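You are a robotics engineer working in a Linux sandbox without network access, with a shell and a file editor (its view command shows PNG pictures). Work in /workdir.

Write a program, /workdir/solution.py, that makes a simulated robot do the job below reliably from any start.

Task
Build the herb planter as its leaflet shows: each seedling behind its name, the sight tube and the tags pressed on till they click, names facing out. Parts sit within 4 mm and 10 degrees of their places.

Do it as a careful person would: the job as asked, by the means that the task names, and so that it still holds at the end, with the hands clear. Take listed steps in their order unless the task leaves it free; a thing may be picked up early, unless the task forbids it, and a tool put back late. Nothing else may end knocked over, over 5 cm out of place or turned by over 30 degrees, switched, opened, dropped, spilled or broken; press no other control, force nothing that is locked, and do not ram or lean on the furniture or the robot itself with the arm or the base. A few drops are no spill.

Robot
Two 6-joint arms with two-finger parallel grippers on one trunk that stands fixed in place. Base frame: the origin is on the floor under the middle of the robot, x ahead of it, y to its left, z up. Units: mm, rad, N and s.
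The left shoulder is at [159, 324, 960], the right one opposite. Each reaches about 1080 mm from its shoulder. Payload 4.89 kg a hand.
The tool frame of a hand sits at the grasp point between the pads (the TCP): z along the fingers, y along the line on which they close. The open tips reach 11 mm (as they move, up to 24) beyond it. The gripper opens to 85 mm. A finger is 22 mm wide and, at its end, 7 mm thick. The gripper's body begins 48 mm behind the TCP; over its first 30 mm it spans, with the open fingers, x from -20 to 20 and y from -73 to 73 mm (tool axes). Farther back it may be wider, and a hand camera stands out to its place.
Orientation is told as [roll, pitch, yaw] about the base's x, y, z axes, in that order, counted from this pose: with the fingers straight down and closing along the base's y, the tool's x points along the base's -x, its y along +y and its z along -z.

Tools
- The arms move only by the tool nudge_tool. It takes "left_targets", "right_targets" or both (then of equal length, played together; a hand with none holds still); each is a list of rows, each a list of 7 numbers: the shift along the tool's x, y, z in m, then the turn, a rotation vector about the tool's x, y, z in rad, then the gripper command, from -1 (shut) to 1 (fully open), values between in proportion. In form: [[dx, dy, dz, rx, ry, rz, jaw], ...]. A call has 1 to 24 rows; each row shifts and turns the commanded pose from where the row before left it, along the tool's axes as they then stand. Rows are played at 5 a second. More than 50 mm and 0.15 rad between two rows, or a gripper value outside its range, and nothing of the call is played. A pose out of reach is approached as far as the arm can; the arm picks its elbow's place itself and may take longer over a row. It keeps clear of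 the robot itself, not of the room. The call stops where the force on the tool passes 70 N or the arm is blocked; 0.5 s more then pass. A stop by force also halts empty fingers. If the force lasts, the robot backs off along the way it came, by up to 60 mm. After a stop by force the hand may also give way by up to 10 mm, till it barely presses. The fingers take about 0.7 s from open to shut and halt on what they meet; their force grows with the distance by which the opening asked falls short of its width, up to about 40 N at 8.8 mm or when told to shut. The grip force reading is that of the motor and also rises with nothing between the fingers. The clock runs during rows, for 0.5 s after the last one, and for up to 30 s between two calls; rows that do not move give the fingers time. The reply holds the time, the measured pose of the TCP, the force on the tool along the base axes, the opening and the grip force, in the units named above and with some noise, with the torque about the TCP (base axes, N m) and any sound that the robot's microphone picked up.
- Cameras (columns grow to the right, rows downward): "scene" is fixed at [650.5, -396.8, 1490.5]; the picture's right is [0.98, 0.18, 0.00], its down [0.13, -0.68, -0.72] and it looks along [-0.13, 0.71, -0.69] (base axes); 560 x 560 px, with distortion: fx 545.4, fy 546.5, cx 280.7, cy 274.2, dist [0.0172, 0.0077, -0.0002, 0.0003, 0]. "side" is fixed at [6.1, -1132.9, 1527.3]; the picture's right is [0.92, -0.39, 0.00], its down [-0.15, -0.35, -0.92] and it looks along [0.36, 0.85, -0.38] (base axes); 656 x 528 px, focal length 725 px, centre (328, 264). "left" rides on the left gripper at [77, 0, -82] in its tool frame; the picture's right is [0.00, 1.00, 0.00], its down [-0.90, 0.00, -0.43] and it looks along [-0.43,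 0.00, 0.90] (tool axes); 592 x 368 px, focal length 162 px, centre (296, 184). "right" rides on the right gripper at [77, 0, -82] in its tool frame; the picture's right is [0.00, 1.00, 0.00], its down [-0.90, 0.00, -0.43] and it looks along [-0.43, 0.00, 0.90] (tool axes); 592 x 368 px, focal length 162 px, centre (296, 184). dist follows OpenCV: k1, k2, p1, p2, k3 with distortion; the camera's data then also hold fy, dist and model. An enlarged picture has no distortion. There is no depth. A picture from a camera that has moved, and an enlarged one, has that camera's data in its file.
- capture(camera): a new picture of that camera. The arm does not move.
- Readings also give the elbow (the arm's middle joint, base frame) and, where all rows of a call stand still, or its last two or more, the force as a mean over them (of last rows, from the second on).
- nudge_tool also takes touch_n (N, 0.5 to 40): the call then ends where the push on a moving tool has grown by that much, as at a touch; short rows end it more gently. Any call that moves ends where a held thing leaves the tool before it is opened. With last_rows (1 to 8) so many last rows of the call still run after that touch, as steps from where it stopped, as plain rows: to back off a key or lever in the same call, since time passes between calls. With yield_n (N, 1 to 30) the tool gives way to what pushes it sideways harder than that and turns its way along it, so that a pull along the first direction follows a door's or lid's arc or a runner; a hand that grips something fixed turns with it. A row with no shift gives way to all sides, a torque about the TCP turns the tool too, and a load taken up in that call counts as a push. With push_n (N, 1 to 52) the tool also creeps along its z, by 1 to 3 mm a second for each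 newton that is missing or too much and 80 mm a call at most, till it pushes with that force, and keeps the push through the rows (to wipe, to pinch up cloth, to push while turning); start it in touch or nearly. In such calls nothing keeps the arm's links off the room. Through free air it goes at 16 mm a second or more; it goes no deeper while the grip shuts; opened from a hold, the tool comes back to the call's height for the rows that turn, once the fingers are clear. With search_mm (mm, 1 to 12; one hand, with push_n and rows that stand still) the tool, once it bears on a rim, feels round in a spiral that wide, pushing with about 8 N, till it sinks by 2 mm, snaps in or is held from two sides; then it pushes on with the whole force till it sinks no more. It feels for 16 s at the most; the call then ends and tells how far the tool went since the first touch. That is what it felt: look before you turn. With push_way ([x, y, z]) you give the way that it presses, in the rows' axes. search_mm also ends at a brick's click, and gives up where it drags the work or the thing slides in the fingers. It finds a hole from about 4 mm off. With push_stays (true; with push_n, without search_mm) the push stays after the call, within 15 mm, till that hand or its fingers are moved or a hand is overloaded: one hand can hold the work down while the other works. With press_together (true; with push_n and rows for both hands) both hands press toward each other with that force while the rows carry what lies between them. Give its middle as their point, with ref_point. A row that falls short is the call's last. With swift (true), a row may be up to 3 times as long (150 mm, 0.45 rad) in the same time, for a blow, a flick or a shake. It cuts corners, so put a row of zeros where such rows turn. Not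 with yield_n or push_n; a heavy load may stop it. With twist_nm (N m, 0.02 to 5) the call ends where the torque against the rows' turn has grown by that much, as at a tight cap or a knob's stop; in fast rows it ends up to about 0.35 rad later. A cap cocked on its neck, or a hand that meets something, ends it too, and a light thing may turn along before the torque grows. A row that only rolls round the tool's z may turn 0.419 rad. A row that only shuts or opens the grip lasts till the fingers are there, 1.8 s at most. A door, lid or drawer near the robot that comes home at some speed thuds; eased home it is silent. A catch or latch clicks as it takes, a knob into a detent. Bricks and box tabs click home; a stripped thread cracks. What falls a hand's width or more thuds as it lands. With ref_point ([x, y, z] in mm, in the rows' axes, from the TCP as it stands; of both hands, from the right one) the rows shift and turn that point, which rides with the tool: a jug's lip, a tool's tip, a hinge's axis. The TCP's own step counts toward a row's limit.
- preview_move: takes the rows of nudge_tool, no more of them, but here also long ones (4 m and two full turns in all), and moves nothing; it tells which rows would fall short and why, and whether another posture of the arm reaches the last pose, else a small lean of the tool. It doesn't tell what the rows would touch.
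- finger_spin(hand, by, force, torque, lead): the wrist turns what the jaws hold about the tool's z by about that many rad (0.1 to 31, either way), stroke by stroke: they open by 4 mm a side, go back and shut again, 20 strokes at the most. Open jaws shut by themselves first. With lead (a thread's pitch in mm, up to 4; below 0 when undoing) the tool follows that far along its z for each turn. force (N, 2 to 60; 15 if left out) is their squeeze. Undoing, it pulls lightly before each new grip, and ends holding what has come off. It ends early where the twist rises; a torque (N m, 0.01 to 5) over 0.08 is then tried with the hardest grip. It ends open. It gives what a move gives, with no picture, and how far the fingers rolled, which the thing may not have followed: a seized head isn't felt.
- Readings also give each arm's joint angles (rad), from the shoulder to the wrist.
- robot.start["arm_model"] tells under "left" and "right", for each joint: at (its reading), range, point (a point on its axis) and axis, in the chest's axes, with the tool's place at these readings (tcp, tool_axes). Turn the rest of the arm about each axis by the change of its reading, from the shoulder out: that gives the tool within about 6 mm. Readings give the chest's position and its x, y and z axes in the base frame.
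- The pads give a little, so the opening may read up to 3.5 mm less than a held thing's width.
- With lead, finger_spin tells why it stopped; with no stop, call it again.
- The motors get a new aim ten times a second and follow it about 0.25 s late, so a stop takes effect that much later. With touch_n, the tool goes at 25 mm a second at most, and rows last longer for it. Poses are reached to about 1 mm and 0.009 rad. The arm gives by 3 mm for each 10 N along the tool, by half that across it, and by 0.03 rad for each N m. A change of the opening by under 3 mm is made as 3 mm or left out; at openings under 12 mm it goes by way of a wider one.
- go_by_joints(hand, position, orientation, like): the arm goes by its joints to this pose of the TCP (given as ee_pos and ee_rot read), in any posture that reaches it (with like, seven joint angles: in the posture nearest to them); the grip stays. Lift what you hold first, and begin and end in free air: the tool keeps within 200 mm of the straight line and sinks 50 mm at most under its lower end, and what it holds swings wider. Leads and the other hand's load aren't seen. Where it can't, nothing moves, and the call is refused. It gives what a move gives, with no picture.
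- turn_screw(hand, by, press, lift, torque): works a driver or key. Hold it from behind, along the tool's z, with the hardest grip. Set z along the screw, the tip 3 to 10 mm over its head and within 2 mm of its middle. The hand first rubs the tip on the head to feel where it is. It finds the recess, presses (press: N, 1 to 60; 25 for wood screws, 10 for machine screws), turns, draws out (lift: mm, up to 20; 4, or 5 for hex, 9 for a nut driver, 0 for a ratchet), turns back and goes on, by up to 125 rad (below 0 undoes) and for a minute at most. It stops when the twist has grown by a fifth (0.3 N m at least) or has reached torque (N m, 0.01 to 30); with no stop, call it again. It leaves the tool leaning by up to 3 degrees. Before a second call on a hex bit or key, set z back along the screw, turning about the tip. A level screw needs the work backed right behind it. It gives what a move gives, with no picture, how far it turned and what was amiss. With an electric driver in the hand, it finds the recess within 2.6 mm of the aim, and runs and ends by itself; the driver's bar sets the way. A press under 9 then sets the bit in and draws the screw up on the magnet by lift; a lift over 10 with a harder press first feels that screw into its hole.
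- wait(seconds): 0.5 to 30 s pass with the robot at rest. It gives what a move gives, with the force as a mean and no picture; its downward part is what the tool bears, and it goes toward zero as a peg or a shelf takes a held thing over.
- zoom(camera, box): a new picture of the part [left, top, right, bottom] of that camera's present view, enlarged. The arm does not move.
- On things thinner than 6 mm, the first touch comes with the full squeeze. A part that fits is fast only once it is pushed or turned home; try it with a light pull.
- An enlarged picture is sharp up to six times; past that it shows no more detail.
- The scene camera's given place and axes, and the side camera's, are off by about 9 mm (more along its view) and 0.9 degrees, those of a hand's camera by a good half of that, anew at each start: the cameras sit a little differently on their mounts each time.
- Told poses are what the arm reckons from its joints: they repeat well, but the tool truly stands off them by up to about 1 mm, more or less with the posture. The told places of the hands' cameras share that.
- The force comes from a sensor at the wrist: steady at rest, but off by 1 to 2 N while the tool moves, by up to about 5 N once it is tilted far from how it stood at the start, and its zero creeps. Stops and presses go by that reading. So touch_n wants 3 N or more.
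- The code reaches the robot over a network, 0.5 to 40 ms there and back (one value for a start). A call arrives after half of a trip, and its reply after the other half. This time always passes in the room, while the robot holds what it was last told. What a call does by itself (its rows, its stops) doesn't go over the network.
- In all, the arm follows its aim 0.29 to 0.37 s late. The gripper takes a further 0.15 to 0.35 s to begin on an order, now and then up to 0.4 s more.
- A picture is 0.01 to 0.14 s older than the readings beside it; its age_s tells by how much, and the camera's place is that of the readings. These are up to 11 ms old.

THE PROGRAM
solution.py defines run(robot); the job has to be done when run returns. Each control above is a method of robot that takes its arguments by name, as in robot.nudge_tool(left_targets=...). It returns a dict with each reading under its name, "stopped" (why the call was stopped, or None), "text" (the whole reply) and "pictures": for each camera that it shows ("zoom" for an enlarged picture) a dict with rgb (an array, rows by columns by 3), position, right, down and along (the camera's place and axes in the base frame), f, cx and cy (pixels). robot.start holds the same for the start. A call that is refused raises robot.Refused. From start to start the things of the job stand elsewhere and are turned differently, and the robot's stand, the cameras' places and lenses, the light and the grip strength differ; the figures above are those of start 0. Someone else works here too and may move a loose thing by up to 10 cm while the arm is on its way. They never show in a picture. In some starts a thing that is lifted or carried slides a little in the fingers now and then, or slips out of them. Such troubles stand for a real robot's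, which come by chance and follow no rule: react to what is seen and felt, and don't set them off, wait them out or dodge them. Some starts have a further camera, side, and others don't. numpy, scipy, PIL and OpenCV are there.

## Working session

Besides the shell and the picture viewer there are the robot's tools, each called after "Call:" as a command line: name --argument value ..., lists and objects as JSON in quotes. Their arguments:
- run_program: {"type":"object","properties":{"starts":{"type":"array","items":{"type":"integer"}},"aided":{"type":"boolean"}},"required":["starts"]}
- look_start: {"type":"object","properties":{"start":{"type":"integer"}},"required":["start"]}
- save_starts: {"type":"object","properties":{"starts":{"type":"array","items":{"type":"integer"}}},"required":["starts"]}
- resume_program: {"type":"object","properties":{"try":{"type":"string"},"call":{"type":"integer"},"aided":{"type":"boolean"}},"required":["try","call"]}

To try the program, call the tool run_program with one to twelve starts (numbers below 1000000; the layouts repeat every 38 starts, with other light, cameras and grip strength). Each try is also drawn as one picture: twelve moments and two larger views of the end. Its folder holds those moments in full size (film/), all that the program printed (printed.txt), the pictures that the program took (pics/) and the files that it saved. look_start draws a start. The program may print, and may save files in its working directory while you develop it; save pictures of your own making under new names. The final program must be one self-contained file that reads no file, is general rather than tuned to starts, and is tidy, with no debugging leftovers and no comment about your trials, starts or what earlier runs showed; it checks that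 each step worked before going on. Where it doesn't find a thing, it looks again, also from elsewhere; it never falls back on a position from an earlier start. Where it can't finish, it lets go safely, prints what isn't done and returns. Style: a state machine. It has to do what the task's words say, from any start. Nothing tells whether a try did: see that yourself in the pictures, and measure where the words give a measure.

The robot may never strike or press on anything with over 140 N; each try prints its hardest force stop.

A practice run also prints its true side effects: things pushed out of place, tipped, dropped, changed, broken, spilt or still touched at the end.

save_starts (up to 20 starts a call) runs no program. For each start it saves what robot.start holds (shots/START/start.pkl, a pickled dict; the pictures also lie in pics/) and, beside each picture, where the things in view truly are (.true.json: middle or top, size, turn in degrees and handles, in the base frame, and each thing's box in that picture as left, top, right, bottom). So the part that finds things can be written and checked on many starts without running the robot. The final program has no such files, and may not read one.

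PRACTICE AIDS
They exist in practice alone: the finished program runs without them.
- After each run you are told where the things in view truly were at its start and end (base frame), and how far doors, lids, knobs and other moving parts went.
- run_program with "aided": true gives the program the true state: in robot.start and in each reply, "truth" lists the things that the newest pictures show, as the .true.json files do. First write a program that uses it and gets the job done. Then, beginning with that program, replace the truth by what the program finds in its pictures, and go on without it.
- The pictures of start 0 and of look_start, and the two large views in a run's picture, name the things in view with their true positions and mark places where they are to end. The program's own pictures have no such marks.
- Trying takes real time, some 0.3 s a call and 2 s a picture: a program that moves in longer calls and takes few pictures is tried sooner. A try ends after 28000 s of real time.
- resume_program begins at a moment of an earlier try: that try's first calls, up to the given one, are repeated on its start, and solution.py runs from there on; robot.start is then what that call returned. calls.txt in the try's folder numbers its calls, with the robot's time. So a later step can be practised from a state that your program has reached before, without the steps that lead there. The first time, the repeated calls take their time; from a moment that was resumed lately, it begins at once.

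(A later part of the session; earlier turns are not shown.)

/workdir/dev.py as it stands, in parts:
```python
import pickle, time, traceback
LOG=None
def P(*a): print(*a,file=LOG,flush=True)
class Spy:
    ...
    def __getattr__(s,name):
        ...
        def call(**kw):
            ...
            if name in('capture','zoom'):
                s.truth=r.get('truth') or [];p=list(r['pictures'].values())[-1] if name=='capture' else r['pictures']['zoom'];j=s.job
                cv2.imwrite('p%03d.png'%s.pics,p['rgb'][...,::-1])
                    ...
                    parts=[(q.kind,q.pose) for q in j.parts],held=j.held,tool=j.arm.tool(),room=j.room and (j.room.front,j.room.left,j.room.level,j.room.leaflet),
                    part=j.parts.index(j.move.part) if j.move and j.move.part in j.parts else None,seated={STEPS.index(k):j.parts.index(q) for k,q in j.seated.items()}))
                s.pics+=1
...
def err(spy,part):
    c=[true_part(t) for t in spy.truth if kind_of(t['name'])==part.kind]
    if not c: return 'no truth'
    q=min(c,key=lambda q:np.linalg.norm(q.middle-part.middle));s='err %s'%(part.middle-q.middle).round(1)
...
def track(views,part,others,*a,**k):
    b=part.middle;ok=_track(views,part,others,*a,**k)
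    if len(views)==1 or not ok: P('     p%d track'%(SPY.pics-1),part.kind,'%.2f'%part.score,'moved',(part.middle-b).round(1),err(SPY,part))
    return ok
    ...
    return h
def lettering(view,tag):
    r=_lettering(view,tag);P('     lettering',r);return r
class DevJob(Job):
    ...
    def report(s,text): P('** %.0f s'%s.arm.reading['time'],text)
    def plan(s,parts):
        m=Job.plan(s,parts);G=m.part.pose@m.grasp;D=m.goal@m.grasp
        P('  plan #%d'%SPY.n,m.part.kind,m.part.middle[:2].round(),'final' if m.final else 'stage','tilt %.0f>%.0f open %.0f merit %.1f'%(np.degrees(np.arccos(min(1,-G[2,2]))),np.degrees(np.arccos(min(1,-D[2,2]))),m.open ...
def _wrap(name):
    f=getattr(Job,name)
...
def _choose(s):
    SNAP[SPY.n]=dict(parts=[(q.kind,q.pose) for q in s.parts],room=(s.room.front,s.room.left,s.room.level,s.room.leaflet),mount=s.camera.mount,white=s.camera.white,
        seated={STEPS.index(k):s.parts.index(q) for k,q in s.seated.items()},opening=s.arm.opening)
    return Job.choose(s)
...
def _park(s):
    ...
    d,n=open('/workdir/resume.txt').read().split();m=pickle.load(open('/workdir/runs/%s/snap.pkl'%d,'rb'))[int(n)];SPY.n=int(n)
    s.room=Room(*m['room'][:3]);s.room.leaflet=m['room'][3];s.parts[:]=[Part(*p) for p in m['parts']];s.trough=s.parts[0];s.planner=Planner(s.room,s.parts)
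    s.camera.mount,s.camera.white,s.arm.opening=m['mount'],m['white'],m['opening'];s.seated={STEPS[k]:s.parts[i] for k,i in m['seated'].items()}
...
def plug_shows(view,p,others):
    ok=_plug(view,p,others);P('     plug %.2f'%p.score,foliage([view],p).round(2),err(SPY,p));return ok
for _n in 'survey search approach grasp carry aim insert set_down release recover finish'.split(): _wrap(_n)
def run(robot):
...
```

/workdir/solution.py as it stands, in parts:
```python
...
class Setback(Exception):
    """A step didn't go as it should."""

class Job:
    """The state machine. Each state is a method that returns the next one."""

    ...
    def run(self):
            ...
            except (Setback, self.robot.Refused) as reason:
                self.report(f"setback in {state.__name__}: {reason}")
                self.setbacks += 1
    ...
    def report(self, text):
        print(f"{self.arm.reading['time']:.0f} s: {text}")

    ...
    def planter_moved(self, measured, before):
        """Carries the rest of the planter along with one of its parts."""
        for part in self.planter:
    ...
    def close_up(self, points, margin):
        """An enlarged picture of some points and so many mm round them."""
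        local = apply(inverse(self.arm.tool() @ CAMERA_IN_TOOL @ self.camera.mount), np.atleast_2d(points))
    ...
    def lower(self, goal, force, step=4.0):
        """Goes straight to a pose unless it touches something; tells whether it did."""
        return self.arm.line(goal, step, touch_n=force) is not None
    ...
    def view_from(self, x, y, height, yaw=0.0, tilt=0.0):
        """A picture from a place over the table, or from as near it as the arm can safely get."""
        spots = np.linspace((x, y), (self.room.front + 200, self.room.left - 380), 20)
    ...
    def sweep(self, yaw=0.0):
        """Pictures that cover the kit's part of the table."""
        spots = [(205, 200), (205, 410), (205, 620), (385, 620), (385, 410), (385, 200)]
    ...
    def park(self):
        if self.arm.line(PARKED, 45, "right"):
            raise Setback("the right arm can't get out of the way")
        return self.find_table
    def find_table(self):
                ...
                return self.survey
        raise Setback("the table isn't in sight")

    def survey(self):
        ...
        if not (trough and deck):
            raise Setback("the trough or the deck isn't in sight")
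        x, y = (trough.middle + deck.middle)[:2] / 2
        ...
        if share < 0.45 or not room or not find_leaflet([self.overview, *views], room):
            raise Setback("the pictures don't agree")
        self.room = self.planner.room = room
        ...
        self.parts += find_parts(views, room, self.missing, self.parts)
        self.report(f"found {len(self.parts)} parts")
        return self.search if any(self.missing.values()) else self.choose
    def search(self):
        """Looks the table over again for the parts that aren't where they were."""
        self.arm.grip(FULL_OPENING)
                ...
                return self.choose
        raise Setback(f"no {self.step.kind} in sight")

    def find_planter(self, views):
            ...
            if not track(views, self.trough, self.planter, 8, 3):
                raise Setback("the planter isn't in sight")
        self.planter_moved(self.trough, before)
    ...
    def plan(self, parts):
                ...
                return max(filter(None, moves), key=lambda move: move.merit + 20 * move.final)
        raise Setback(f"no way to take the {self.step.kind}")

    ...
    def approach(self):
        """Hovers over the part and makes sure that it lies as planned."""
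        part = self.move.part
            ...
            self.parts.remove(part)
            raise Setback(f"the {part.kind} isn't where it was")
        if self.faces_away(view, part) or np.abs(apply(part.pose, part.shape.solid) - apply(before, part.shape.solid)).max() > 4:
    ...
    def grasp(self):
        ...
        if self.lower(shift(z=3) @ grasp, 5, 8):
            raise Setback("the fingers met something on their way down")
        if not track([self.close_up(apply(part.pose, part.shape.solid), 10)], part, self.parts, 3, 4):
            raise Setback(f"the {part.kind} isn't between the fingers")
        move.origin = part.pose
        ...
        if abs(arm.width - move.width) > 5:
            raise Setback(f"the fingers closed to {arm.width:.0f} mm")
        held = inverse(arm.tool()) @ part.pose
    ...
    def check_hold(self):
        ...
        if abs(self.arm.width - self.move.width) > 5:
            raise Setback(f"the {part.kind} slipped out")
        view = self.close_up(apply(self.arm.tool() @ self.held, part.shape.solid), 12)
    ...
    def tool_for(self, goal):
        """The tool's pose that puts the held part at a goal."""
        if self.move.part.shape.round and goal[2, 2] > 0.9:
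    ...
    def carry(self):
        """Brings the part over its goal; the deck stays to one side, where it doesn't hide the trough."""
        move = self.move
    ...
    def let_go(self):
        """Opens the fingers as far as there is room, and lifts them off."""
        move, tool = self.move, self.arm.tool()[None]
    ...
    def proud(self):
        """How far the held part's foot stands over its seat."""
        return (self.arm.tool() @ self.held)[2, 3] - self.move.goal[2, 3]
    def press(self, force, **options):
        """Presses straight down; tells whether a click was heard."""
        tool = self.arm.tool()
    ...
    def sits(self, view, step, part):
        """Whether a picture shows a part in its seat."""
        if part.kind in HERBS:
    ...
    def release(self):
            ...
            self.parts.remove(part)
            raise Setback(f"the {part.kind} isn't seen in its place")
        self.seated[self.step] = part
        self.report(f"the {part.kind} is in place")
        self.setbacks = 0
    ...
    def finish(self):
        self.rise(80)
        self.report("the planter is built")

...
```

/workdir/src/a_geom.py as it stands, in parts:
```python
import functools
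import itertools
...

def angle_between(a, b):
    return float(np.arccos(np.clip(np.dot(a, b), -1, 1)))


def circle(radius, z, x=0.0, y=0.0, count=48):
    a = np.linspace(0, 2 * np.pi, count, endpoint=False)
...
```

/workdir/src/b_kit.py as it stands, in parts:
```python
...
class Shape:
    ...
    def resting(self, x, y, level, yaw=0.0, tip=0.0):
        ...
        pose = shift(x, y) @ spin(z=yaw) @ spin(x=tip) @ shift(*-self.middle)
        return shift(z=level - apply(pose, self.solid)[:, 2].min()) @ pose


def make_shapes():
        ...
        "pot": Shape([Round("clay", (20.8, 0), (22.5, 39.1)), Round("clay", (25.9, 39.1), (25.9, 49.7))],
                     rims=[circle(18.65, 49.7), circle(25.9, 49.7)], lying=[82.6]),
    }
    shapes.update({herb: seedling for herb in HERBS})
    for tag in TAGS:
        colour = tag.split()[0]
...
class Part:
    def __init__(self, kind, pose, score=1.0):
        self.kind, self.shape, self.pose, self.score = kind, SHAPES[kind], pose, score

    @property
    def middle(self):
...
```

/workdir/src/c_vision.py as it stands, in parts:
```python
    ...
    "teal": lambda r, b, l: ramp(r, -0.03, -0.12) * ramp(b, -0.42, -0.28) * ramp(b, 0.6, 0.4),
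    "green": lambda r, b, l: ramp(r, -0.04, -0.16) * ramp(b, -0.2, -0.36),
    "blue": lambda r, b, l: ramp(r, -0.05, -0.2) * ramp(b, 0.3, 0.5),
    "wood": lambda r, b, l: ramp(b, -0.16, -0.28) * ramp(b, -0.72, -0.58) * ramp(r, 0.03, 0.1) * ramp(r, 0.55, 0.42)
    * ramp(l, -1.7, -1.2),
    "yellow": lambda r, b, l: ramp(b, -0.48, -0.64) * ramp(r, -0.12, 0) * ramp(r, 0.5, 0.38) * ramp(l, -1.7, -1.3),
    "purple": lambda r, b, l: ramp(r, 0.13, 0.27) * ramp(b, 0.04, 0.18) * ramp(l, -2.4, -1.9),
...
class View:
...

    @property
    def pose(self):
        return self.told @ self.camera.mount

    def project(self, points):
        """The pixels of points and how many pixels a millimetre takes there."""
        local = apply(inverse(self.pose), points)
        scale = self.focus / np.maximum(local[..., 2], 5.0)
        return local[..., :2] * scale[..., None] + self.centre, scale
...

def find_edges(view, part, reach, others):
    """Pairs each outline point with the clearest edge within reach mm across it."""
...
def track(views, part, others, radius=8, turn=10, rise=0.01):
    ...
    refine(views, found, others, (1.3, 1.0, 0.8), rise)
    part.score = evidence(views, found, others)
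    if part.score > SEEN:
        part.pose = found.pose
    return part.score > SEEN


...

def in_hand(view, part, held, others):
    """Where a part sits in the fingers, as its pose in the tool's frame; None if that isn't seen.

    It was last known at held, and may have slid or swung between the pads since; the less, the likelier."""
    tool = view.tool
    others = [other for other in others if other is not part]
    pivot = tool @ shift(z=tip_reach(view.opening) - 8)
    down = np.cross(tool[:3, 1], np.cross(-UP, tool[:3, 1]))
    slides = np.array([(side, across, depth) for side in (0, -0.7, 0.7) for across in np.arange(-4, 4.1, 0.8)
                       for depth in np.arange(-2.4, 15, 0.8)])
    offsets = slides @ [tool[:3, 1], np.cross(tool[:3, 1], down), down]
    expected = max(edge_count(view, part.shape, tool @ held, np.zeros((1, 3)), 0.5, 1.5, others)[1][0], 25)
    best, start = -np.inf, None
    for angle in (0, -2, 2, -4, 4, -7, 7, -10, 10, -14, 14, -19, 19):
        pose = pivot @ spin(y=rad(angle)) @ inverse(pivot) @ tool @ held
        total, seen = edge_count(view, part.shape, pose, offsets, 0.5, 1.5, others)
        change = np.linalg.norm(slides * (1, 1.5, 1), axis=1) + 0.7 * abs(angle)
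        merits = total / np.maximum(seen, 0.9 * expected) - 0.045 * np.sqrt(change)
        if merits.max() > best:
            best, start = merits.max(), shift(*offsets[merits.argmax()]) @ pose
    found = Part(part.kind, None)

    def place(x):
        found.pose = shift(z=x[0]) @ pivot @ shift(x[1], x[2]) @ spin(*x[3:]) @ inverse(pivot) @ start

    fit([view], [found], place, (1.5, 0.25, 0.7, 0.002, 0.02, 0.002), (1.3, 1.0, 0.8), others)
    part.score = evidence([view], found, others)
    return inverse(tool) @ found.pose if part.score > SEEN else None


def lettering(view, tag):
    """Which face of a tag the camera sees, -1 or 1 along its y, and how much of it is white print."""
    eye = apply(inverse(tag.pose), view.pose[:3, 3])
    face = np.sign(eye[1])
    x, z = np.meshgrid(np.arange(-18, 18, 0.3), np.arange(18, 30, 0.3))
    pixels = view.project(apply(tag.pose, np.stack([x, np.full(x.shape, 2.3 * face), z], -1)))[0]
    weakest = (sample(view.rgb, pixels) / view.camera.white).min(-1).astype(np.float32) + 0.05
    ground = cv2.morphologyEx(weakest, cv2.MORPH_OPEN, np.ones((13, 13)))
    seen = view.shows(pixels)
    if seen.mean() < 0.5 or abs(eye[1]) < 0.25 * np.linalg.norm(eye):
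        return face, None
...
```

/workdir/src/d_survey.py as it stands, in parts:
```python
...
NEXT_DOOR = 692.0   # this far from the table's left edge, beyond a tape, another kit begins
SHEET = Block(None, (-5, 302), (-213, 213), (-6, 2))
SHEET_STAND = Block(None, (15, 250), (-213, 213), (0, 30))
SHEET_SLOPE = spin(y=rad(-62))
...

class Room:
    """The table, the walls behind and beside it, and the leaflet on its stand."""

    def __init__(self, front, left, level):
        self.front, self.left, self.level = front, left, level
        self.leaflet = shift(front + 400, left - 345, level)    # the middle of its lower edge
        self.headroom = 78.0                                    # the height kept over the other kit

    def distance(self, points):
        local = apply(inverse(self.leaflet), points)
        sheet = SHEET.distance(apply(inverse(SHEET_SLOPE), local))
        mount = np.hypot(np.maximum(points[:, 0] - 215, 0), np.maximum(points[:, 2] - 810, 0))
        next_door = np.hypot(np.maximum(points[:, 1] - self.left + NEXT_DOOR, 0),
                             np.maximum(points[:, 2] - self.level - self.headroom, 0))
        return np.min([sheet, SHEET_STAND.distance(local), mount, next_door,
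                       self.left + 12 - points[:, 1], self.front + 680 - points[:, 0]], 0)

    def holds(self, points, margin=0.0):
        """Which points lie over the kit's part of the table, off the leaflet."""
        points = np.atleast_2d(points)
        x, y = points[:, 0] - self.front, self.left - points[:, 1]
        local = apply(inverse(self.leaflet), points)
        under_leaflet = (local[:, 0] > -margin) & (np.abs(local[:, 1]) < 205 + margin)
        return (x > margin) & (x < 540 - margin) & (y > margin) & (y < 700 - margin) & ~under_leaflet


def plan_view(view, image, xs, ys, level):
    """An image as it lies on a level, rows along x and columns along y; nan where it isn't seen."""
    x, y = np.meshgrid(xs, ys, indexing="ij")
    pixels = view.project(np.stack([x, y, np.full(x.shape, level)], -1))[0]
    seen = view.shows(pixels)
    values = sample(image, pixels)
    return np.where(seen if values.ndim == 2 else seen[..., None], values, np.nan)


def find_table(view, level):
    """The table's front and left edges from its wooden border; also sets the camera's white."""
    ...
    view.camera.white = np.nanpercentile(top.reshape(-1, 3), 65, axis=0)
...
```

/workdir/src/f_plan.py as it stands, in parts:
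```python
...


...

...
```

```bash
cd /workdir; cat probe3.py; echo -----; cat t_corner2.py; echo -----; cat runs/016_start35/log.txt runs/017_start35/log.txt | cut -c1-200; grep -an "track trough" runs/014_start1/log.txt | cut -c1-120; grep -a -B1 -A3 "plan.*tag" runs/014_start31/log.txt | cut -c1-140 | head -40
```

```text
def _probe(s):
    L=s.room.leaflet;arm=s.arm;arm.grip(85)
    for p,yaw,t in (((-20,-370,200),-2.4,-0.2),((40,-330,230),0.3,-0.3),((20,-330,170),2.2,0.0)):
      for k in range(8):
        T=shift(*apply(L,p))@shift(-15*k,8*k)@spin(z=yaw)@TOOL_DOWN@spin(y=t)
        if s.planner.clearance(T[None],85)[0]>8: s.travel(T);s.picture();P(p,k);break
_probe.__name__='choose';DevJob.choose=_probe
-----
exec(open("t_world.py").read().rsplit("if __name__",1)[0])
R=rooms()
SHEET=Block(None,(-3,300),(-211,211),(-5,1));SHEET_STAND=Block(None,(5,195),(-211,211),(0,8))
for n in (35,2,33,34,14,15,8,36,9,19,26,17,32):
    room,parts=layout(n,R);p=max([q for q in parts if q.kind in('pot','wick')],key=lambda q:q.middle[0]);s='%2d %s'%(n,p.kind);L=room.leaflet
    for d in (0,15,25,35,45,55,70):
        room.leaflet=L@shift(y=-d);m=Planner(room,[q for q in parts if q.kind=='trough']).picks(p,0)
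        s+=' | %d: '%d+('%.0f l%.0f o%.0f'%(m[0].merit+9*m[0].lean,np.degrees(m[0].lean),m[0].opening) if m else '-')
    right=[(q.kind,*apply(inverse(L),q.middle)[:2].round()) for q in parts if apply(inverse(L),q.middle)[0]>-25 and apply(inverse(L),q.middle)[1]<0]
    print(s,right,flush=True)
-----
clear [-99.]
** 613 s setback in choose: no clear way
clear [-99.]
** 662 s setback in choose: no clear way
clear [-99.]
** 712 s setback in choose: no clear way
clear [-99.]
** 761 s setback in choose: no clear way
** 761 s not done: pot, basil, coriander, chive, purple tag, green tag, yellow tag
(-20, -370, 200) 0
(40, -330, 230) 0
(20, -330, 170) 0
8:     p16 track trough 0.88 moved [-0.3  0.3 -0. ] err [-0.4  0.4  0.4] a0.0
18:     p22 track trough 0.86 moved [ 0.4 -0.2 -0. ] err [1.1 0.2 0.4] a0.2
28:     p28 track trough 0.84 moved [-0.2  0.1 -0. ] err [0.9 0.3 0.4] a0.0
37:     p34 track trough 0.79 moved [-0.4  0.2 -0. ] err [0.5 0.5 0.4] a0.1
46:     p40 track trough 0.99 moved [ 0.5 -0.4  0. ] err [1.  0.  0.4] a0.1
** 653 s the chive is in place
  plan #465 purple tag [535.  99.] stage tilt 45>63 open 71 merit 5.5
     p84 track purple tag 1.00 moved [-1.8 -0.1 -0. ] err [-1.7 -0.8  1.3] a1.0
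     p85 track purple tag 0.91 moved [-2.9  0.2 -0. ] err [-4.6 -0.6  1.3] a1.5
     p86 in_hand 0.99 d [-1.1  0.1 -0. ] [-0.   0.2  0. ] y0.1 w50.0 err [-3.7 -0.4  1.4] a0.9
--
     #488 {'touch_n': 3} TOUCH [] off [ 0.5 -0.3  3. ] F [-0.9, 0.5, 1.9] w 50.0
  plan #490 purple tag [568. 114.] final tilt 16>16 open 71 merit 5.4
     p88 track purple tag 0.96 moved [-1.9  1.  -0. ] err [ 0.1 -0.   1.2] a0.3
     lettering (np.float64(-1.0), 0.5608333333333333)
     p89 track purple tag 0.97 moved [ 0.3 -0.1 -0. ] err [ 0.4 -0.1  1.2] a0.3
--
** 740 s the purple tag is in place
  plan #524 green tag [558.  -7.] stage tilt 45>63 open 71 merit 5.4
     p94 track green tag 0.88 moved [0.3 1.  0. ] err [0.7 0.8 1.3] a1.1
     p95 track green tag 0.92 moved [ 0.6  2.3 -0. ] err [1.3 3.2 1.3] a1.0
     p96 in_hand 0.90 d [-1.   0.  -0.2] [ 0.   1.9 -0. ] y0.0 w50.0 err [0.3 1.5 1.3] a1.3
--
     #548 {'touch_n': 3} TOUCH [] off [-0.1  0.2  1.8] F [-0.8, 0.8, 2.1] w 50.0
  plan #550 green tag [568.  99.] final tilt 16>16 open 71 merit 5.4
     p98 track green tag 0.83 moved [-1.6  0.7 -0. ] err [ 0.4 -0.3  1.2] a0.3
     lettering (np.float64(-1.0), 0.35270833333333335)
     p99 track green tag 0.95 moved [-0.1 -0.1 -0. ] err [ 0.3 -0.3  1.2] a0.3
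--
** 825 s the green tag is in place
  plan #584 yellow tag [493. 205.] stage tilt 45>63 open 71 merit 4.8
     p104 track yellow tag 0.99 moved [1.6 0.8 0. ] err [1.8 0.4 1.3] a1.0
     p105 track yellow tag 0.79 moved [ 1.2  0.6 -0. ] err [3.  1.  1.3] a1.3
     p106 in_hand 0.79 d [-1.2  0.   1.1] [-0.  -0.1  0. ] y0.0 w50.0 err [ 0.7 -0.   0.6] a0.0
--
     #609 {'touch_n': 3} TOUCH [] off [ 0.7  0.3 -0.1] F [-0.4, 0.2, 1.5] w 50.0
  plan #611 yellow tag [538. 144.] final tilt 16>16 open 71 merit 5.4
     p108 track yellow tag 0.93 moved [-0.7  1.1  0. ] err [0.3 0.1 1.2] a0.1
     lettering (np.float64(-1.0), 0.383125)
     p109 track yellow tag 0.97 moved [ 0.2 -0.2  0. ] err [ 0.5 -0.1  1.2] a0.2
```

```bash
cd /workdir; ls runs/017_start35 runs/017_start35/pics 2>/dev/null | head -20; python3 - <<'E'
exec(open('t_over.py').read())
ims=[]
for r,i in (('014_31',16),('014_31',28),('014_31',92),('014_17',22)):
    d,M=run(r);v=view_of(d,M,i);ps=parts_of(M[i]);print(M[i]['state'])
    ims.append(big(v,[],k=1))
mont(ims,'v/a.png',2,1)
d,M=run('017_35')
mont([cv2.imread(d+'/p%03d.png'%i) for i in range(3)],'v/b.png',2,1)
E
```

```text
runs/017_start35:
calls.txt
film
film.png
log.txt
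meta.pkl
p000.png
p001.png
p002.png
pics
printed.txt
snap.pkl
solution.py

runs/017_start35/pics:
480_zoom.json
480_zoom.png
488_left.json
488_left.png
495_left.json
aim
aim
aim
aim
```

View /workdir/v/a.png

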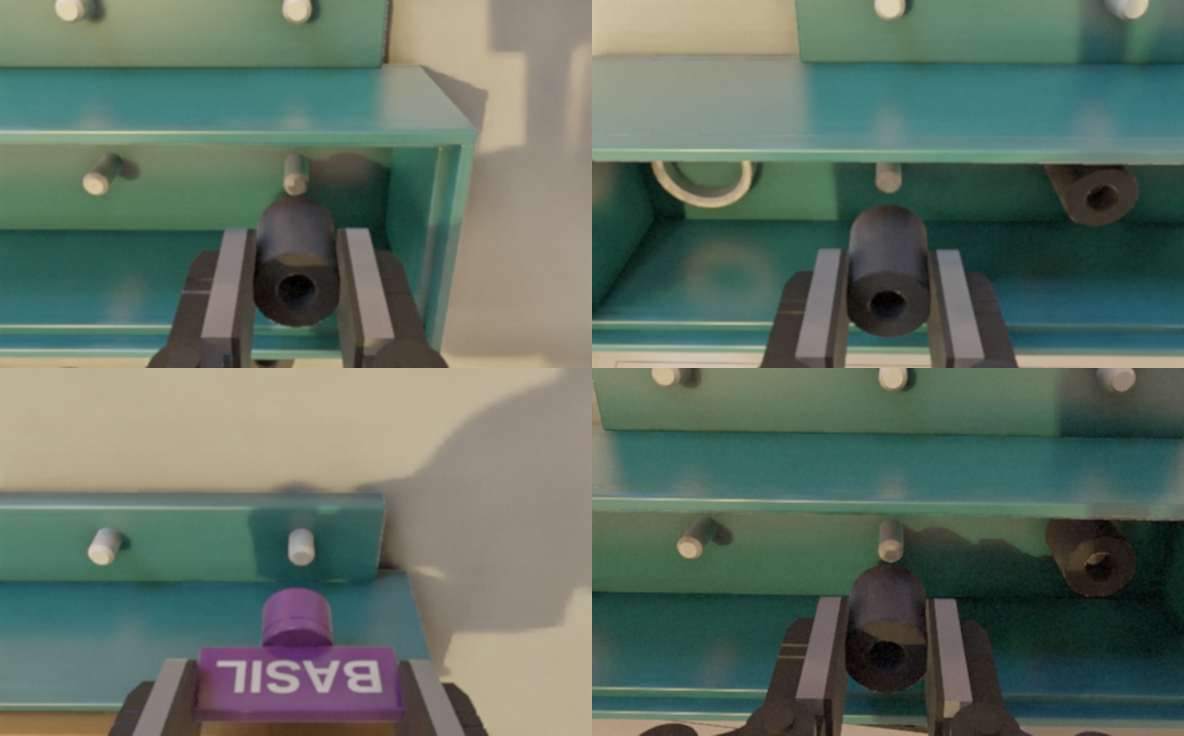

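View /workdir/v/b.png

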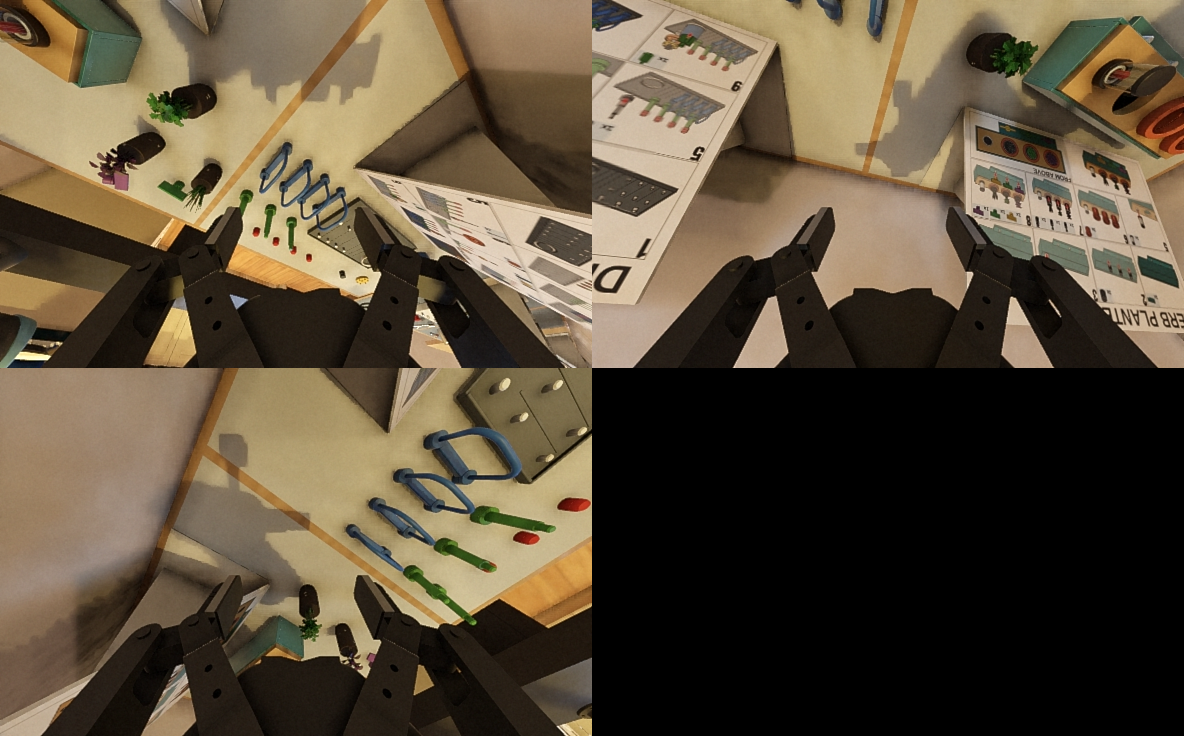

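```bash
cd /workdir; cp -r src src_014; python3 - <<'E'
import re
def sub(f,a,b,n=1):
    s=open(f).read();assert s.count(a)>=1,(f,a);open(f,'w').write(s.replace(a,b) if n==0 else s.replace(a,b,n))
for f in 'a_geom b_kit c_vision d_survey e_arm f_plan g_job'.split():
    f='src/%s.py'%f;s=open(f).read();open(f,'w').write(re.sub(r'\n{4,}','\n\n\n',s))
A='src/a_geom.py'
sub(A,'import functools','import copy\nimport functools')
sub(A,'''def angle_between(a, b):
    return float(np.arccos(np.clip(np.dot(a, b), -1, 1)))


''','')
sub('dev.py','LOG=None','LOG=None\ndef angle_between(a,b): return float(np.arccos(np.clip(np.dot(a,b),-1,1)))')
B='src/b_kit.py'
sub(B,'''        return shift(z=level - apply(pose, self.solid)[:, 2].min()) @ pose
''','''        return self.lowered(pose, level)

    def lowered(self, pose, level):
        return shift(z=level - apply(pose, self.solid)[:, 2].min()) @ pose

    def squeezed(self, way, width):
        """A copy that is pressed to a width along a direction."""
        other, loss = copy.deepcopy(self), max(0, 1 - width / np.ptp(self.solid @ way))
        for vertices in [piece.vertices for piece in other.pieces] + other.rims:
            vertices -= loss * np.outer((vertices - self.middle) @ way, way)
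        return other
''')
sub(B,'''lying=[82.6]),
''','''lying=[82.6]),
        "peg": Shape([Round("bare", (3.8, 0), (3.8, 16.3), (2.9, 17.2))], rims=[circle(2.9, 17.2)]),
        "shelf peg": Shape([Round("bare", (3.8, 0), (3.8, 11.1), (2.9, 12))], rims=[circle(2.9, 12)]),
''')
sub(B,'''SHAPES[kind], pose, score
''','''SHAPES[kind], pose, score
        self.read = False       # whether it is known on which face a tag bears its name
''')
sub(B,'''    def distance(self, points):
        local = apply(inverse(self.pose), points)
        return np.min([piece.distance(local) for piece in self.shape.pieces], 0)
''','''    @property
    def outline(self):
        return apply(self.pose, self.shape.solid)

    def distance(self, points):
        local = apply(inverse(self.pose), points)
        return np.min([piece.distance(local) for piece in self.shape.pieces], 0)
''')
C='src/c_vision.py'
sub(C,'''ramp(r, 0.5, 0.38) * ramp(l, -1.7, -1.3),''','''ramp(r, 0.5, 0.38) * ramp(l, -2.3, -1.8),''')
sub(C,'''    "green": lambda''','''    "bare": lambda r, b, l: ramp(r, -0.26, -0.12),
    "green": lambda''')
sub(C,'''    "blue": lambda r, b, l: ramp(r, -0.05, -0.2) * ramp(b, 0.3, 0.5),
''','')
sub(C,'''def find_edges(''','''def confirm(views, part, others):
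    """Whether a part is seen at its pose. Other things' edges can look like a wick's, so its colour counts too."""
    part.score = evidence(views, part, others)
    if part.score <= SEEN or part.kind != "wick":
        return part.score > SEEN
    points, shades = 0.7 * part.outline + 0.3 * part.middle, []
    for view in views:
        pixels = view.project(points)[0]
        shades += list(sample(view.tint("dark"), pixels)[view.shows(pixels) & view.sees(points, others)])
    return sum(shades) > 0.3 * len(shades)


def hidden(view, part, others):
    """Whether much of a part lies behind other parts or the fingers, or beyond the picture."""
    whole = sum(len(points) for points, _, _ in outlines(view, part.shape, part.pose, 1.5))
    clear = outlines(view, part.shape, part.pose, 1.5, False, [other for other in others if other is not part])
    return sum(view.shows(view.project(apply(part.pose, points))[0]).sum() for points, _, _ in clear) < 0.4 * whole


def find_edges(''')
sub(C,'''    part.score = evidence(views, found, others)
    if part.score > SEEN:
        part.pose = found.pose
    return part.score > SEEN
''','''    there = confirm(views, found, others)
    part.pose, part.score = found.pose if there else part.pose, found.score
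    return there
''')
s=open(C).read()
i,j=s.index('def in_hand('),s.index('def lettering(')
s=s[:i]+'''def in_hand(view, part, held, others):
    """Where a part sits in the fingers, as its pose in the tool's frame; None if that isn't seen.

    It was last known at held, and may have slid or swung between the pads since; the less, the likelier."""
    tool, found = view.tool, Part(part.kind, None)
    if part.kind == "wick":
        found.shape = part.shape.squeezed(held[1, :3], view.opening + 0.25)
    others = [other for other in others if other is not part]
    pivot = tool @ shift(z=tip_reach(view.opening) - 8)
    down = np.cross(tool[:3, 1], np.cross(-UP, tool[:3, 1]))
    slides = np.array([(side, across, depth) for side in (0, -0.7, 0.7) for across in np.arange(-2.4, 2.5, 0.8)
                       for depth in np.arange(-4.8, 15, 0.8)])
    offsets = slides @ [tool[:3, 1], np.cross(tool[:3, 1], down), down]
    expected = max(edge_count(view, found.shape, tool @ held, np.zeros((1, 3)), 0.5, 1.5, others)[1][0], 25)
    best, start = -np.inf, None
    for angle in (0, -2, 2, -4, 4, -7, 7, -10, 10, -14, 14, -19, 19):
        pose = pivot @ spin(y=rad(angle)) @ inverse(pivot) @ tool @ held
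        total, seen = edge_count(view, found.shape, pose, offsets, 0.5, 1.5, others)
        change = np.linalg.norm(slides * (1, 2.5, 1), axis=1) + 0.7 * abs(angle)
        merits = total / np.maximum(seen, 0.9 * expected) - 0.045 * np.sqrt(change)
        if merits.max() > best:
            best, start = merits.max(), shift(*offsets[merits.argmax()]) @ pose

    def place(x):
        found.pose = shift(z=x[0]) @ pivot @ shift(x[1], x[2]) @ spin(*x[3:]) @ inverse(pivot) @ start

    fit([view], [found], place, (1.5, 0.25, 0.7, 0.002, 0.02, 0.002), (1.3, 1.0, 0.8), others)
    there, part.score = confirm([view], found, others), found.score
    return inverse(tool) @ found.pose if there else None


def lettering(view, tag, others):
    """Which face of a tag the camera sees, -1 or 1 along its y, and how much of it is white print (None if hidden)."""
    face = np.sign(apply(inverse(tag.pose), view.pose[:3, 3])[1])
    x, z = np.meshgrid(np.arange(-18, 18, 0.3), np.arange(18, 30, 0.3))
    points = apply(tag.pose, np.stack([x, np.full(x.shape, 2.3 * face), z], -1))
    pixels = view.project(points)[0]
    weakest = (sample(view.rgb, pixels) / view.camera.white).min(-1).astype(np.float32) + 0.05
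    ground = cv2.morphologyEx(weakest, cv2.MORPH_OPEN, np.ones((13, 13)))
    seen = view.shows(pixels) & view.sees(points.reshape(-1, 3), [p for p in others if p is not tag]).reshape(x.shape)
    return face, float((weakest / ground > 1.3)[seen].mean()) if seen.mean() > 0.5 else None
'''
open(C,'w').write(s)
D='src/d_survey.py'
sub(D,'''SHEET = Block(None, (-5, 302), (-213, 213), (-6, 2))
SHEET_STAND = Block(None, (15, 250), (-213, 213), (0, 30))''','''SHEET = Block(None, (-3, 300), (-212, 212), (-5, 1))
SHEET_STAND = Block(None, (15, 200), (-212, 212), (0, 12))''')
s=open(D).read()
i,j=s.index('class Room:'),s.index('def plan_view(')
s=s[:i]+'''class Room:
    """The table, the walls behind and beside it, the leaflet on its stand, and the kit next door."""

    def __init__(self, front, left, level):
        self.front, self.left, self.level = front, left, level
        self.leaflet = shift(front + 400, left - 345, level)    # the middle of its lower edge
        self.leaflet_home = self.leaflet                        # where it stood at first
        self.headroom = 78.0                                    # the height kept over the other kit
        self.width = 700.0                                      # of the part of the table that is searched

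    def with_leaflet_slid(self, way):
        other = copy.copy(self)
        other.leaflet = self.leaflet @ shift(y=way)
        return other

    def leaflet_gap(self, points):
        local = apply(inverse(self.leaflet), points)
        return np.minimum(SHEET.distance(apply(inverse(SHEET_SLOPE), local)), SHEET_STAND.distance(local))

    def distance(self, points):
        x, y, z = points.T
        beyond = y - self.left + NEXT_DOOR
        ahead = apply(inverse(self.leaflet_home @ SHEET_SLOPE), points)[:, 2]
        corners = [(x - 215, z - 810, 0 * x),                               # the robot's stand
                   (beyond, z - self.level - self.headroom, 0 * x),         # the other kit
                   (beyond + 25, z - self.level - 280, ahead - 20)]         # its leaflet
        return np.min([*np.linalg.norm(np.maximum(corners, 0), axis=1), self.leaflet_gap(points),
                       self.left + 12 - y, self.front + 680 - x], 0)

    def holds(self, points, margin=0.0):
        """Which points lie over the kit's part of the table, off the leaflet."""
        points = np.atleast_2d(points)
        x, y = points[:, 0] - self.front, self.left - points[:, 1]
        local = apply(inverse(self.leaflet), points)
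        under_leaflet = (local[:, 0] > -margin) & (np.abs(local[:, 1]) < 205 + margin)
        return (x > margin) & (x < 580 - margin) & (y > margin) & (y < self.width - margin) & ~under_leaflet

    def in_sight(self, view, point):
        """Whether a point is in a picture, and not behind the leaflet."""
        return view.shows(view.project(point)[0]) and self.leaflet_gap(np.linspace(point, view.pose[:3, 3], 80)[4:]).min() > 0


'''+s[j:]
open(D,'w').write(s)
sub(D,'''if view.shows(view.project(np.array([*place[:2], room.level + 15]))[0])]''','''if room.in_sight(view, np.array([*place[:2], room.level + 15]))]''')
E_='src/e_arm.py'
sub(E_,'''JOINT_RANGES = np.array([(-1.6, 1.6), (-1.55, 1.85), (0.25, 2.75), (-1.05, 4.65), (0.35, 2.8), (-2.95, 2.95)])''',
'''JOINT_RANGES = np.array([(-1.7, 1.7), (-1.66, 1.95), (0.15, 2.86), (-1.15, 4.76), (0.25, 2.9), (-3.05, 3.05)])''')
sub(E_,'''def joints_for(tools):
    """The joint angles for an array of tool poses; nan where a pose is out of reach."""''','''def joints_for(tools, spare=0.11):
    """The joint angles for an array of tool poses; nan where a joint would have less than spare left of its range."""''')
sub(E_,'''(joints > JOINT_RANGES[:, 0]) & (joints < JOINT_RANGES[:, 1])''','''(joints > JOINT_RANGES[:, 0] + spare) & (joints < JOINT_RANGES[:, 1] - spare)''')
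sub(E_,'''    def play(self''','''    @property
    def slipped(self):
        """Whether the last move ended as the hold gave out. A light hold on felt may only seem to."""
        return "left the tool" in (self.reading["stopped"] or "")

    def play(self''')
sub(E_,'''        """Goes straight to a pose, step mm a row."""
        return self.play(line_between(self.tool(hand), goal, step), hand, **options)
''','''        """Goes straight to a pose, step mm a row; returns why that was stopped, or None."""
        for _ in range(5):
            stopped = self.play(line_between(self.tool(hand), goal, step), hand, **options)
            if not self.slipped:
                break
        return stopped
''')
sub(E_,'''        self.play([self.tool()] * 3)
''','''        for _ in range(4):
            if not self.play([self.tool()] * 3):
                break
''')
E
grep -n "blue" src/*.py
```

```text
src/c_vision.py:78:            red, green, blue = self.log.transpose(2, 0, 1)
src/c_vision.py:79:            self.tints[colour] = COLOURS[colour](red - green, blue - green, np.log(np.exp(self.log).mean(2)))
```

```bash
cd /workdir; python3 - <<'E'
f='src/f_plan.py';s=open(f).read()
def sub(a,b):
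    global s
    assert s.count(a)==1,a;s=s.replace(a,b)
sub('Step("wick", (x, 0, FLOOR), 25, catch=8)','Step("wick", (x, 0, FLOOR), 25, catch=10)')
sub('Step(tag, (x, SHELF_PEGS, 8), 20, catch=9)','Step(tag, (x, SHELF_PEGS, 10), 20, catch=7)')
sub('''        self.clicks = kind in TAGS + ("tube",)
''','''        self.clicks = kind in TAGS + ("tube",)
        self.peg = "peg" if kind == "wick" else "shelf peg" if kind in TAGS else None
        self.entry = np.array([*seat[:2], entry])
''')
sub('''AMPLE = 8.0                 # more room than this makes no pose better
''','''HOVER = 75.0                # the hand looks at a part from this far over its grasp
AMPLE = 8.0                 # more room than this makes no pose better
LEAFLET_PLACES = (-44, -62, 0, 35)      # where along its lower edge the leaflet may be slid to
''')
sub('''def lying_grasp(grip, pose, level, quarter, tilt, side):''','''def lying_grasp(part, pose, quarter, tilt, side):''')
sub('''    width, along = (grip.length''','''    grip, level = GRIPS[part.kind], apply(pose, part.shape.solid)[:, 2].min()
    width, along = (grip.length''')
i=s.index('class Move:')
s=s[:i]+'''class Move:
    """How one part is picked up and where it is put; a move that isn't final only sets it down better."""

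    def __init__(self, part, grasp, width, lean):
        self.part, self.grasp, self.width, self.lean = part, grasp, width, lean
        self.merit, self.final, self.misses = -np.inf, False, 0
        self.opening = self.origin = self.goal = None


class Shove:
    """How the shut fingers slide the leaflet by way mm: from the tool pose start, beside its edge, to end."""

    def __init__(self, way, start, end):
        self.way, self.start, self.end = way, start, end


class Planner:
    def __init__(self, room, parts):
        self.room, self.parts = room, parts
        self.roll = 0.0         # the wrist's roll at present
        self.shunned = []       # tool poses at which something went wrong

    def supposing(self, gone=(), room=None):
        other = copy.copy(self)
        other.room, other.parts = room or self.room, [part for part in self.parts if part not in gone]
        return other

    # --- judging tool poses

    def part_gaps(self, points, reach, skip):
        """The distance of balls from the nearest part, up to 25 mm."""
        gaps = np.full(len(points), 25.0)
        for part in self.parts:
            near = np.abs(points - part.middle).max(1) - reach < part.shape.extent + 25
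            if part is not skip and near.any():
                gaps[near] = np.minimum(gaps[near], part.gap(points[near]) - reach[near])
        return gaps

    def gaps(self, points, radii, skip):
        """The least distance of each row of balls from the room and the parts."""
        flat, reach = points.reshape(-1, 3), np.tile(radii, len(points))
        gaps = np.minimum(self.room.distance(flat) - reach, self.part_gaps(flat, reach, skip))
        gaps[flat[:, 2] - 1.2 * reach < self.room.level + 0.3] = -5
        return gaps.reshape(len(points), -1).min(1)

    def clearance(self, tools, opening, part=None, held=None, spare=0.11):
        """How much room the arm has at each tool pose; a part with a pose in the hand counts as carried."""
        joints = joints_for(tools, spare)
        result = np.full(len(joints), -99.0)
        good = np.isfinite(joints[:, 0])
        if good.any():
            balls = hand_balls(round(opening))
            if held is not None:
                skin = apply(held, part.shape.skin)
                balls = np.vstack([balls, np.c_[skin, np.zeros(len(skin))]])
            poses = np.reshape(tools, (-1, 4, 4))[good]
            points = balls[:, :3] @ poses[:, :3, :3].transpose(0, 2, 1) + poses[:, None, :3, 3]
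            middles, radii = arm_balls(joints[good])
            own = np.linalg.norm(middles[:, 15:, :2] - ARM_BASE[:2], axis=2).min(1) - 215
            result[good] = np.min([self.gaps(points, balls[:, 3], part), self.gaps(middles, radii + 4, part), own], 0)
        return result.reshape(np.shape(tools)[:-2])

    def room_to_land(self, tools, part, width, opening):
        """The clearance for coming straight down to each tool pose and working the fingers there."""
        result = self.clearance(tools, width, part)
        good = result > 0
        if good.any():
            above = self.clearance(raised(tools[good], RISES), opening, part).min(1)
            result[good] = np.minimum(result[good], above)
        return np.minimum(result, AMPLE)

    def blindness(self, tools, targets, part):
        """For each tool pose, the share of some points that other parts hide from the camera."""
        targets = np.broadcast_to(targets, (len(tools), *np.shape(targets)[-2:]))[:, :, None]
        eyes = (tools @ CAMERA_IN_TOOL)[:, None, None, :3, 3]
        rays = targets + np.linspace(0.05, 0.85, 28)[:, None] * (eyes - targets)
        flat = rays.reshape(-1, 3)
        return (self.part_gaps(flat, np.zeros(len(flat)), part).reshape(rays.shape[:3]).min(2) < 1.5).mean(1)

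    def distrust(self, tools):
        """For each tool pose, how often something went wrong at one like it."""
        count = np.zeros(len(tools))
        for pose in self.shunned:
            change = inverse(pose) @ tools
            count += (np.linalg.norm(change[:, :3, 3], axis=1) < 25) & (np.trace(change, axis1=1, axis2=2) > 3.9)
        return count

    def viewpoint(self, target, yaws, part=None, leans=(0.0, -0.3), distances=(85, 125)):
        """The tool pose, at one of some headings, from which the camera best sees a point; or None."""
        choices = np.array(list(itertools.product(yaws, leans, distances)))
        tools = np.array([shift(*target) @ spin(z=yaw) @ TOOL_DOWN @ spin(y=lean) @ shift(z=-distance)
                          for yaw, lean, distance in choices])
        room = self.clearance(tools, FULL_OPENING)
        merits = np.minimum(room, 15) - 20 * self.blindness(tools, target + circle(12, 0, count=5), part) \\
            - 10 * self.distrust(tools) - np.abs(joints_for(tools)[:, 5] - self.roll) - np.linspace(0, 3, len(tools))
        return tools[np.where(room > 5, merits, -np.inf).argmax()] if room.max() > 5 else None

    # --- choosing moves

    def picks(self, part):
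        """The best way to pick a part up for each kind of hold, the best first."""
        grip = GRIPS[part.kind]
        if part.upright:
            holds = [[Move(part, standing_grasp(grip, turn, lean), grip.width, abs(lean)) for turn in turns]
                     for lean in (LEANS if grip.lean > 0.1 else LEANS[:1])
                     for turns in ([[turn] for turn in grip.turns] if grip.turns else [np.arange(24) * np.pi / 12])]
        else:
            holds = [[Move(part, *lying_grasp(part, part.pose, quarter, tilt, side), tilt / 4)]
                     for quarter in range(0, 4, 1 if grip.length else 2) for tilt in TILTS for side in (1, -1)]
        marks = np.array([part.middle, part.pose[:3, 3] + 3 * UP])
        for width in {hold[0].width for hold in holds}:
            moves = [move for hold in holds for move in hold if move.width == width]
            for spare, cost in ((22, 0.0), (13, 1.5), (7, 4.0)):
                tools = np.array([part.pose @ move.grasp for move in moves])
                opening = min(width + spare, FULL_OPENING)
                gaps = self.room_to_land(tools, part, width, opening)
                merits = gaps - cost - 0.5 * np.abs(joints_for(tools)[:, 5] - self.roll) - 8 * self.distrust(tools) \\
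                    - 3 * self.blindness(tools, marks, part) - 4 * self.blindness(shift(z=HOVER) @ tools, marks, part)
                for move, gap, merit in zip(moves, gaps, merits):
                    if gap > 0.5 and merit - 9 * move.lean > move.merit:
                        move.merit, move.opening = merit - 9 * move.lean, opening
                moves = [move for move, gap in zip(moves, gaps) if -10 < gap < AMPLE]
                if not moves:
                    break
        best = [max(hold, key=lambda move: move.merit) for hold in holds]
        return sorted((move for move in best if move.opening), key=lambda move: -move.merit)

    def landing(self, part, goals, grasps, width, step=None):
        """The merits of putting a part down at some goals with some grasps; at its seat, the camera's sight counts too."""
        tools = goals @ grasps
        room = self.room_to_land(tools, part, width, width + 6)
        merits = room - 0.8 * np.abs(joints_for(tools)[:, 5]) - 8 * self.distrust(tools)
        if step:
            marks = apply(np.reshape(goals, (-1, 4, 4))[0], [(0, 0, step.lead + rise) for rise in (2, 28, 45)])
            merits -= 7 * self.blindness(shift(z=step.lead + 28) @ tools, marks, part)
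        return np.where(room > 0.3, merits, -np.inf)

    def seat_grasp(self, part, step, seat):
        """The grasp that suits a part's seat best; None if the hand can't get there."""
        grip = GRIPS[part.kind]
        turns, leans = np.array(list(itertools.product(grip.turns or np.arange(12) * np.pi / 6, LEANS[np.abs(LEANS) < grip.lean]))).T
        grasps = np.array([standing_grasp(grip, turn, lean) for turn, lean in zip(turns, leans)])
        merits = self.landing(part, seat, grasps, grip.width, step) - 9 * np.abs(leans)
        return grasps[merits.argmax()] if np.isfinite(merits.max()) else None

    def free_spots(self, part):
        """Open places on the table, the roomiest first."""
        xs, ys = self.room.front + np.arange(80, 300, 15), self.room.left - np.arange(170, 560, 15)
        spots = np.array([(x, y, self.room.level + 10) for x in xs if x > 440 for y in ys])
        room = np.min([other.distance(spots) for other in self.parts if other is not part], 0)
        merits = np.minimum(room, 90) - 0.03 * np.linalg.norm(spots - part.middle, axis=1)
        kept = []
        for index in np.argsort(-merits):
            spot = spots[index, :2]
            if room[index] > part.shape.solid[:, :2].max() + 15 and all(np.hypot(*spot - s) > 60 for s in kept):
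                kept.append(spot)
        return kept[:4]

    def staging(self, part, grasp):
        """Poses on free spots, and their merits, in which a part stands ready for a grasp, or with none lies ready."""
        if grasp is None:
            rest = part.shape.lowered(shift(*-part.middle) @ part.pose, self.room.level)
            next_grasp, width = lying_grasp(part, rest, 0, rad(52), 1)
        else:
            rest, next_grasp, width = shift(z=self.room.level), grasp, GRIPS[part.kind].width
        poses = np.array([shift(*spot) @ spin(z=turn) @ rest for spot in self.free_spots(part)
                          for turn in np.arange(12) * np.pi / 6]).reshape(-1, 4, 4)
        room = self.room_to_land(poses @ next_grasp, part, width, width + 13) if len(poses) else np.zeros(0)
        if grasp is not None and part.shape.round:
            room = np.repeat(room.reshape(-1, 12).max(1), 12)
        return poses[room > 1], room[room > 1] - AMPLE

    def best_of(self, picks, goals_for, step=None):
        """The pick that goes best with one of its goals, with that goal filled in; or None."""
        best, best_merit = None, -np.inf
        for move in picks:
            goals, merits = goals_for(move)
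            if move.merit + AMPLE > best_merit + 1 and len(goals) and (goals[0] @ move.grasp)[2, 2] < -0.3:
                merits = move.merit + merits + self.landing(move.part, goals, move.grasp, move.width, step)
                if merits.max() > best_merit:
                    best, best_merit = move, merits.max()
                    move.goal, move.final = goals[merits.argmax()], step is not None
        return best

    def move(self, part, step=None, seat=None):
        """The move that brings a part to its seat or nearer to that, or with no seat to a free spot; or None."""
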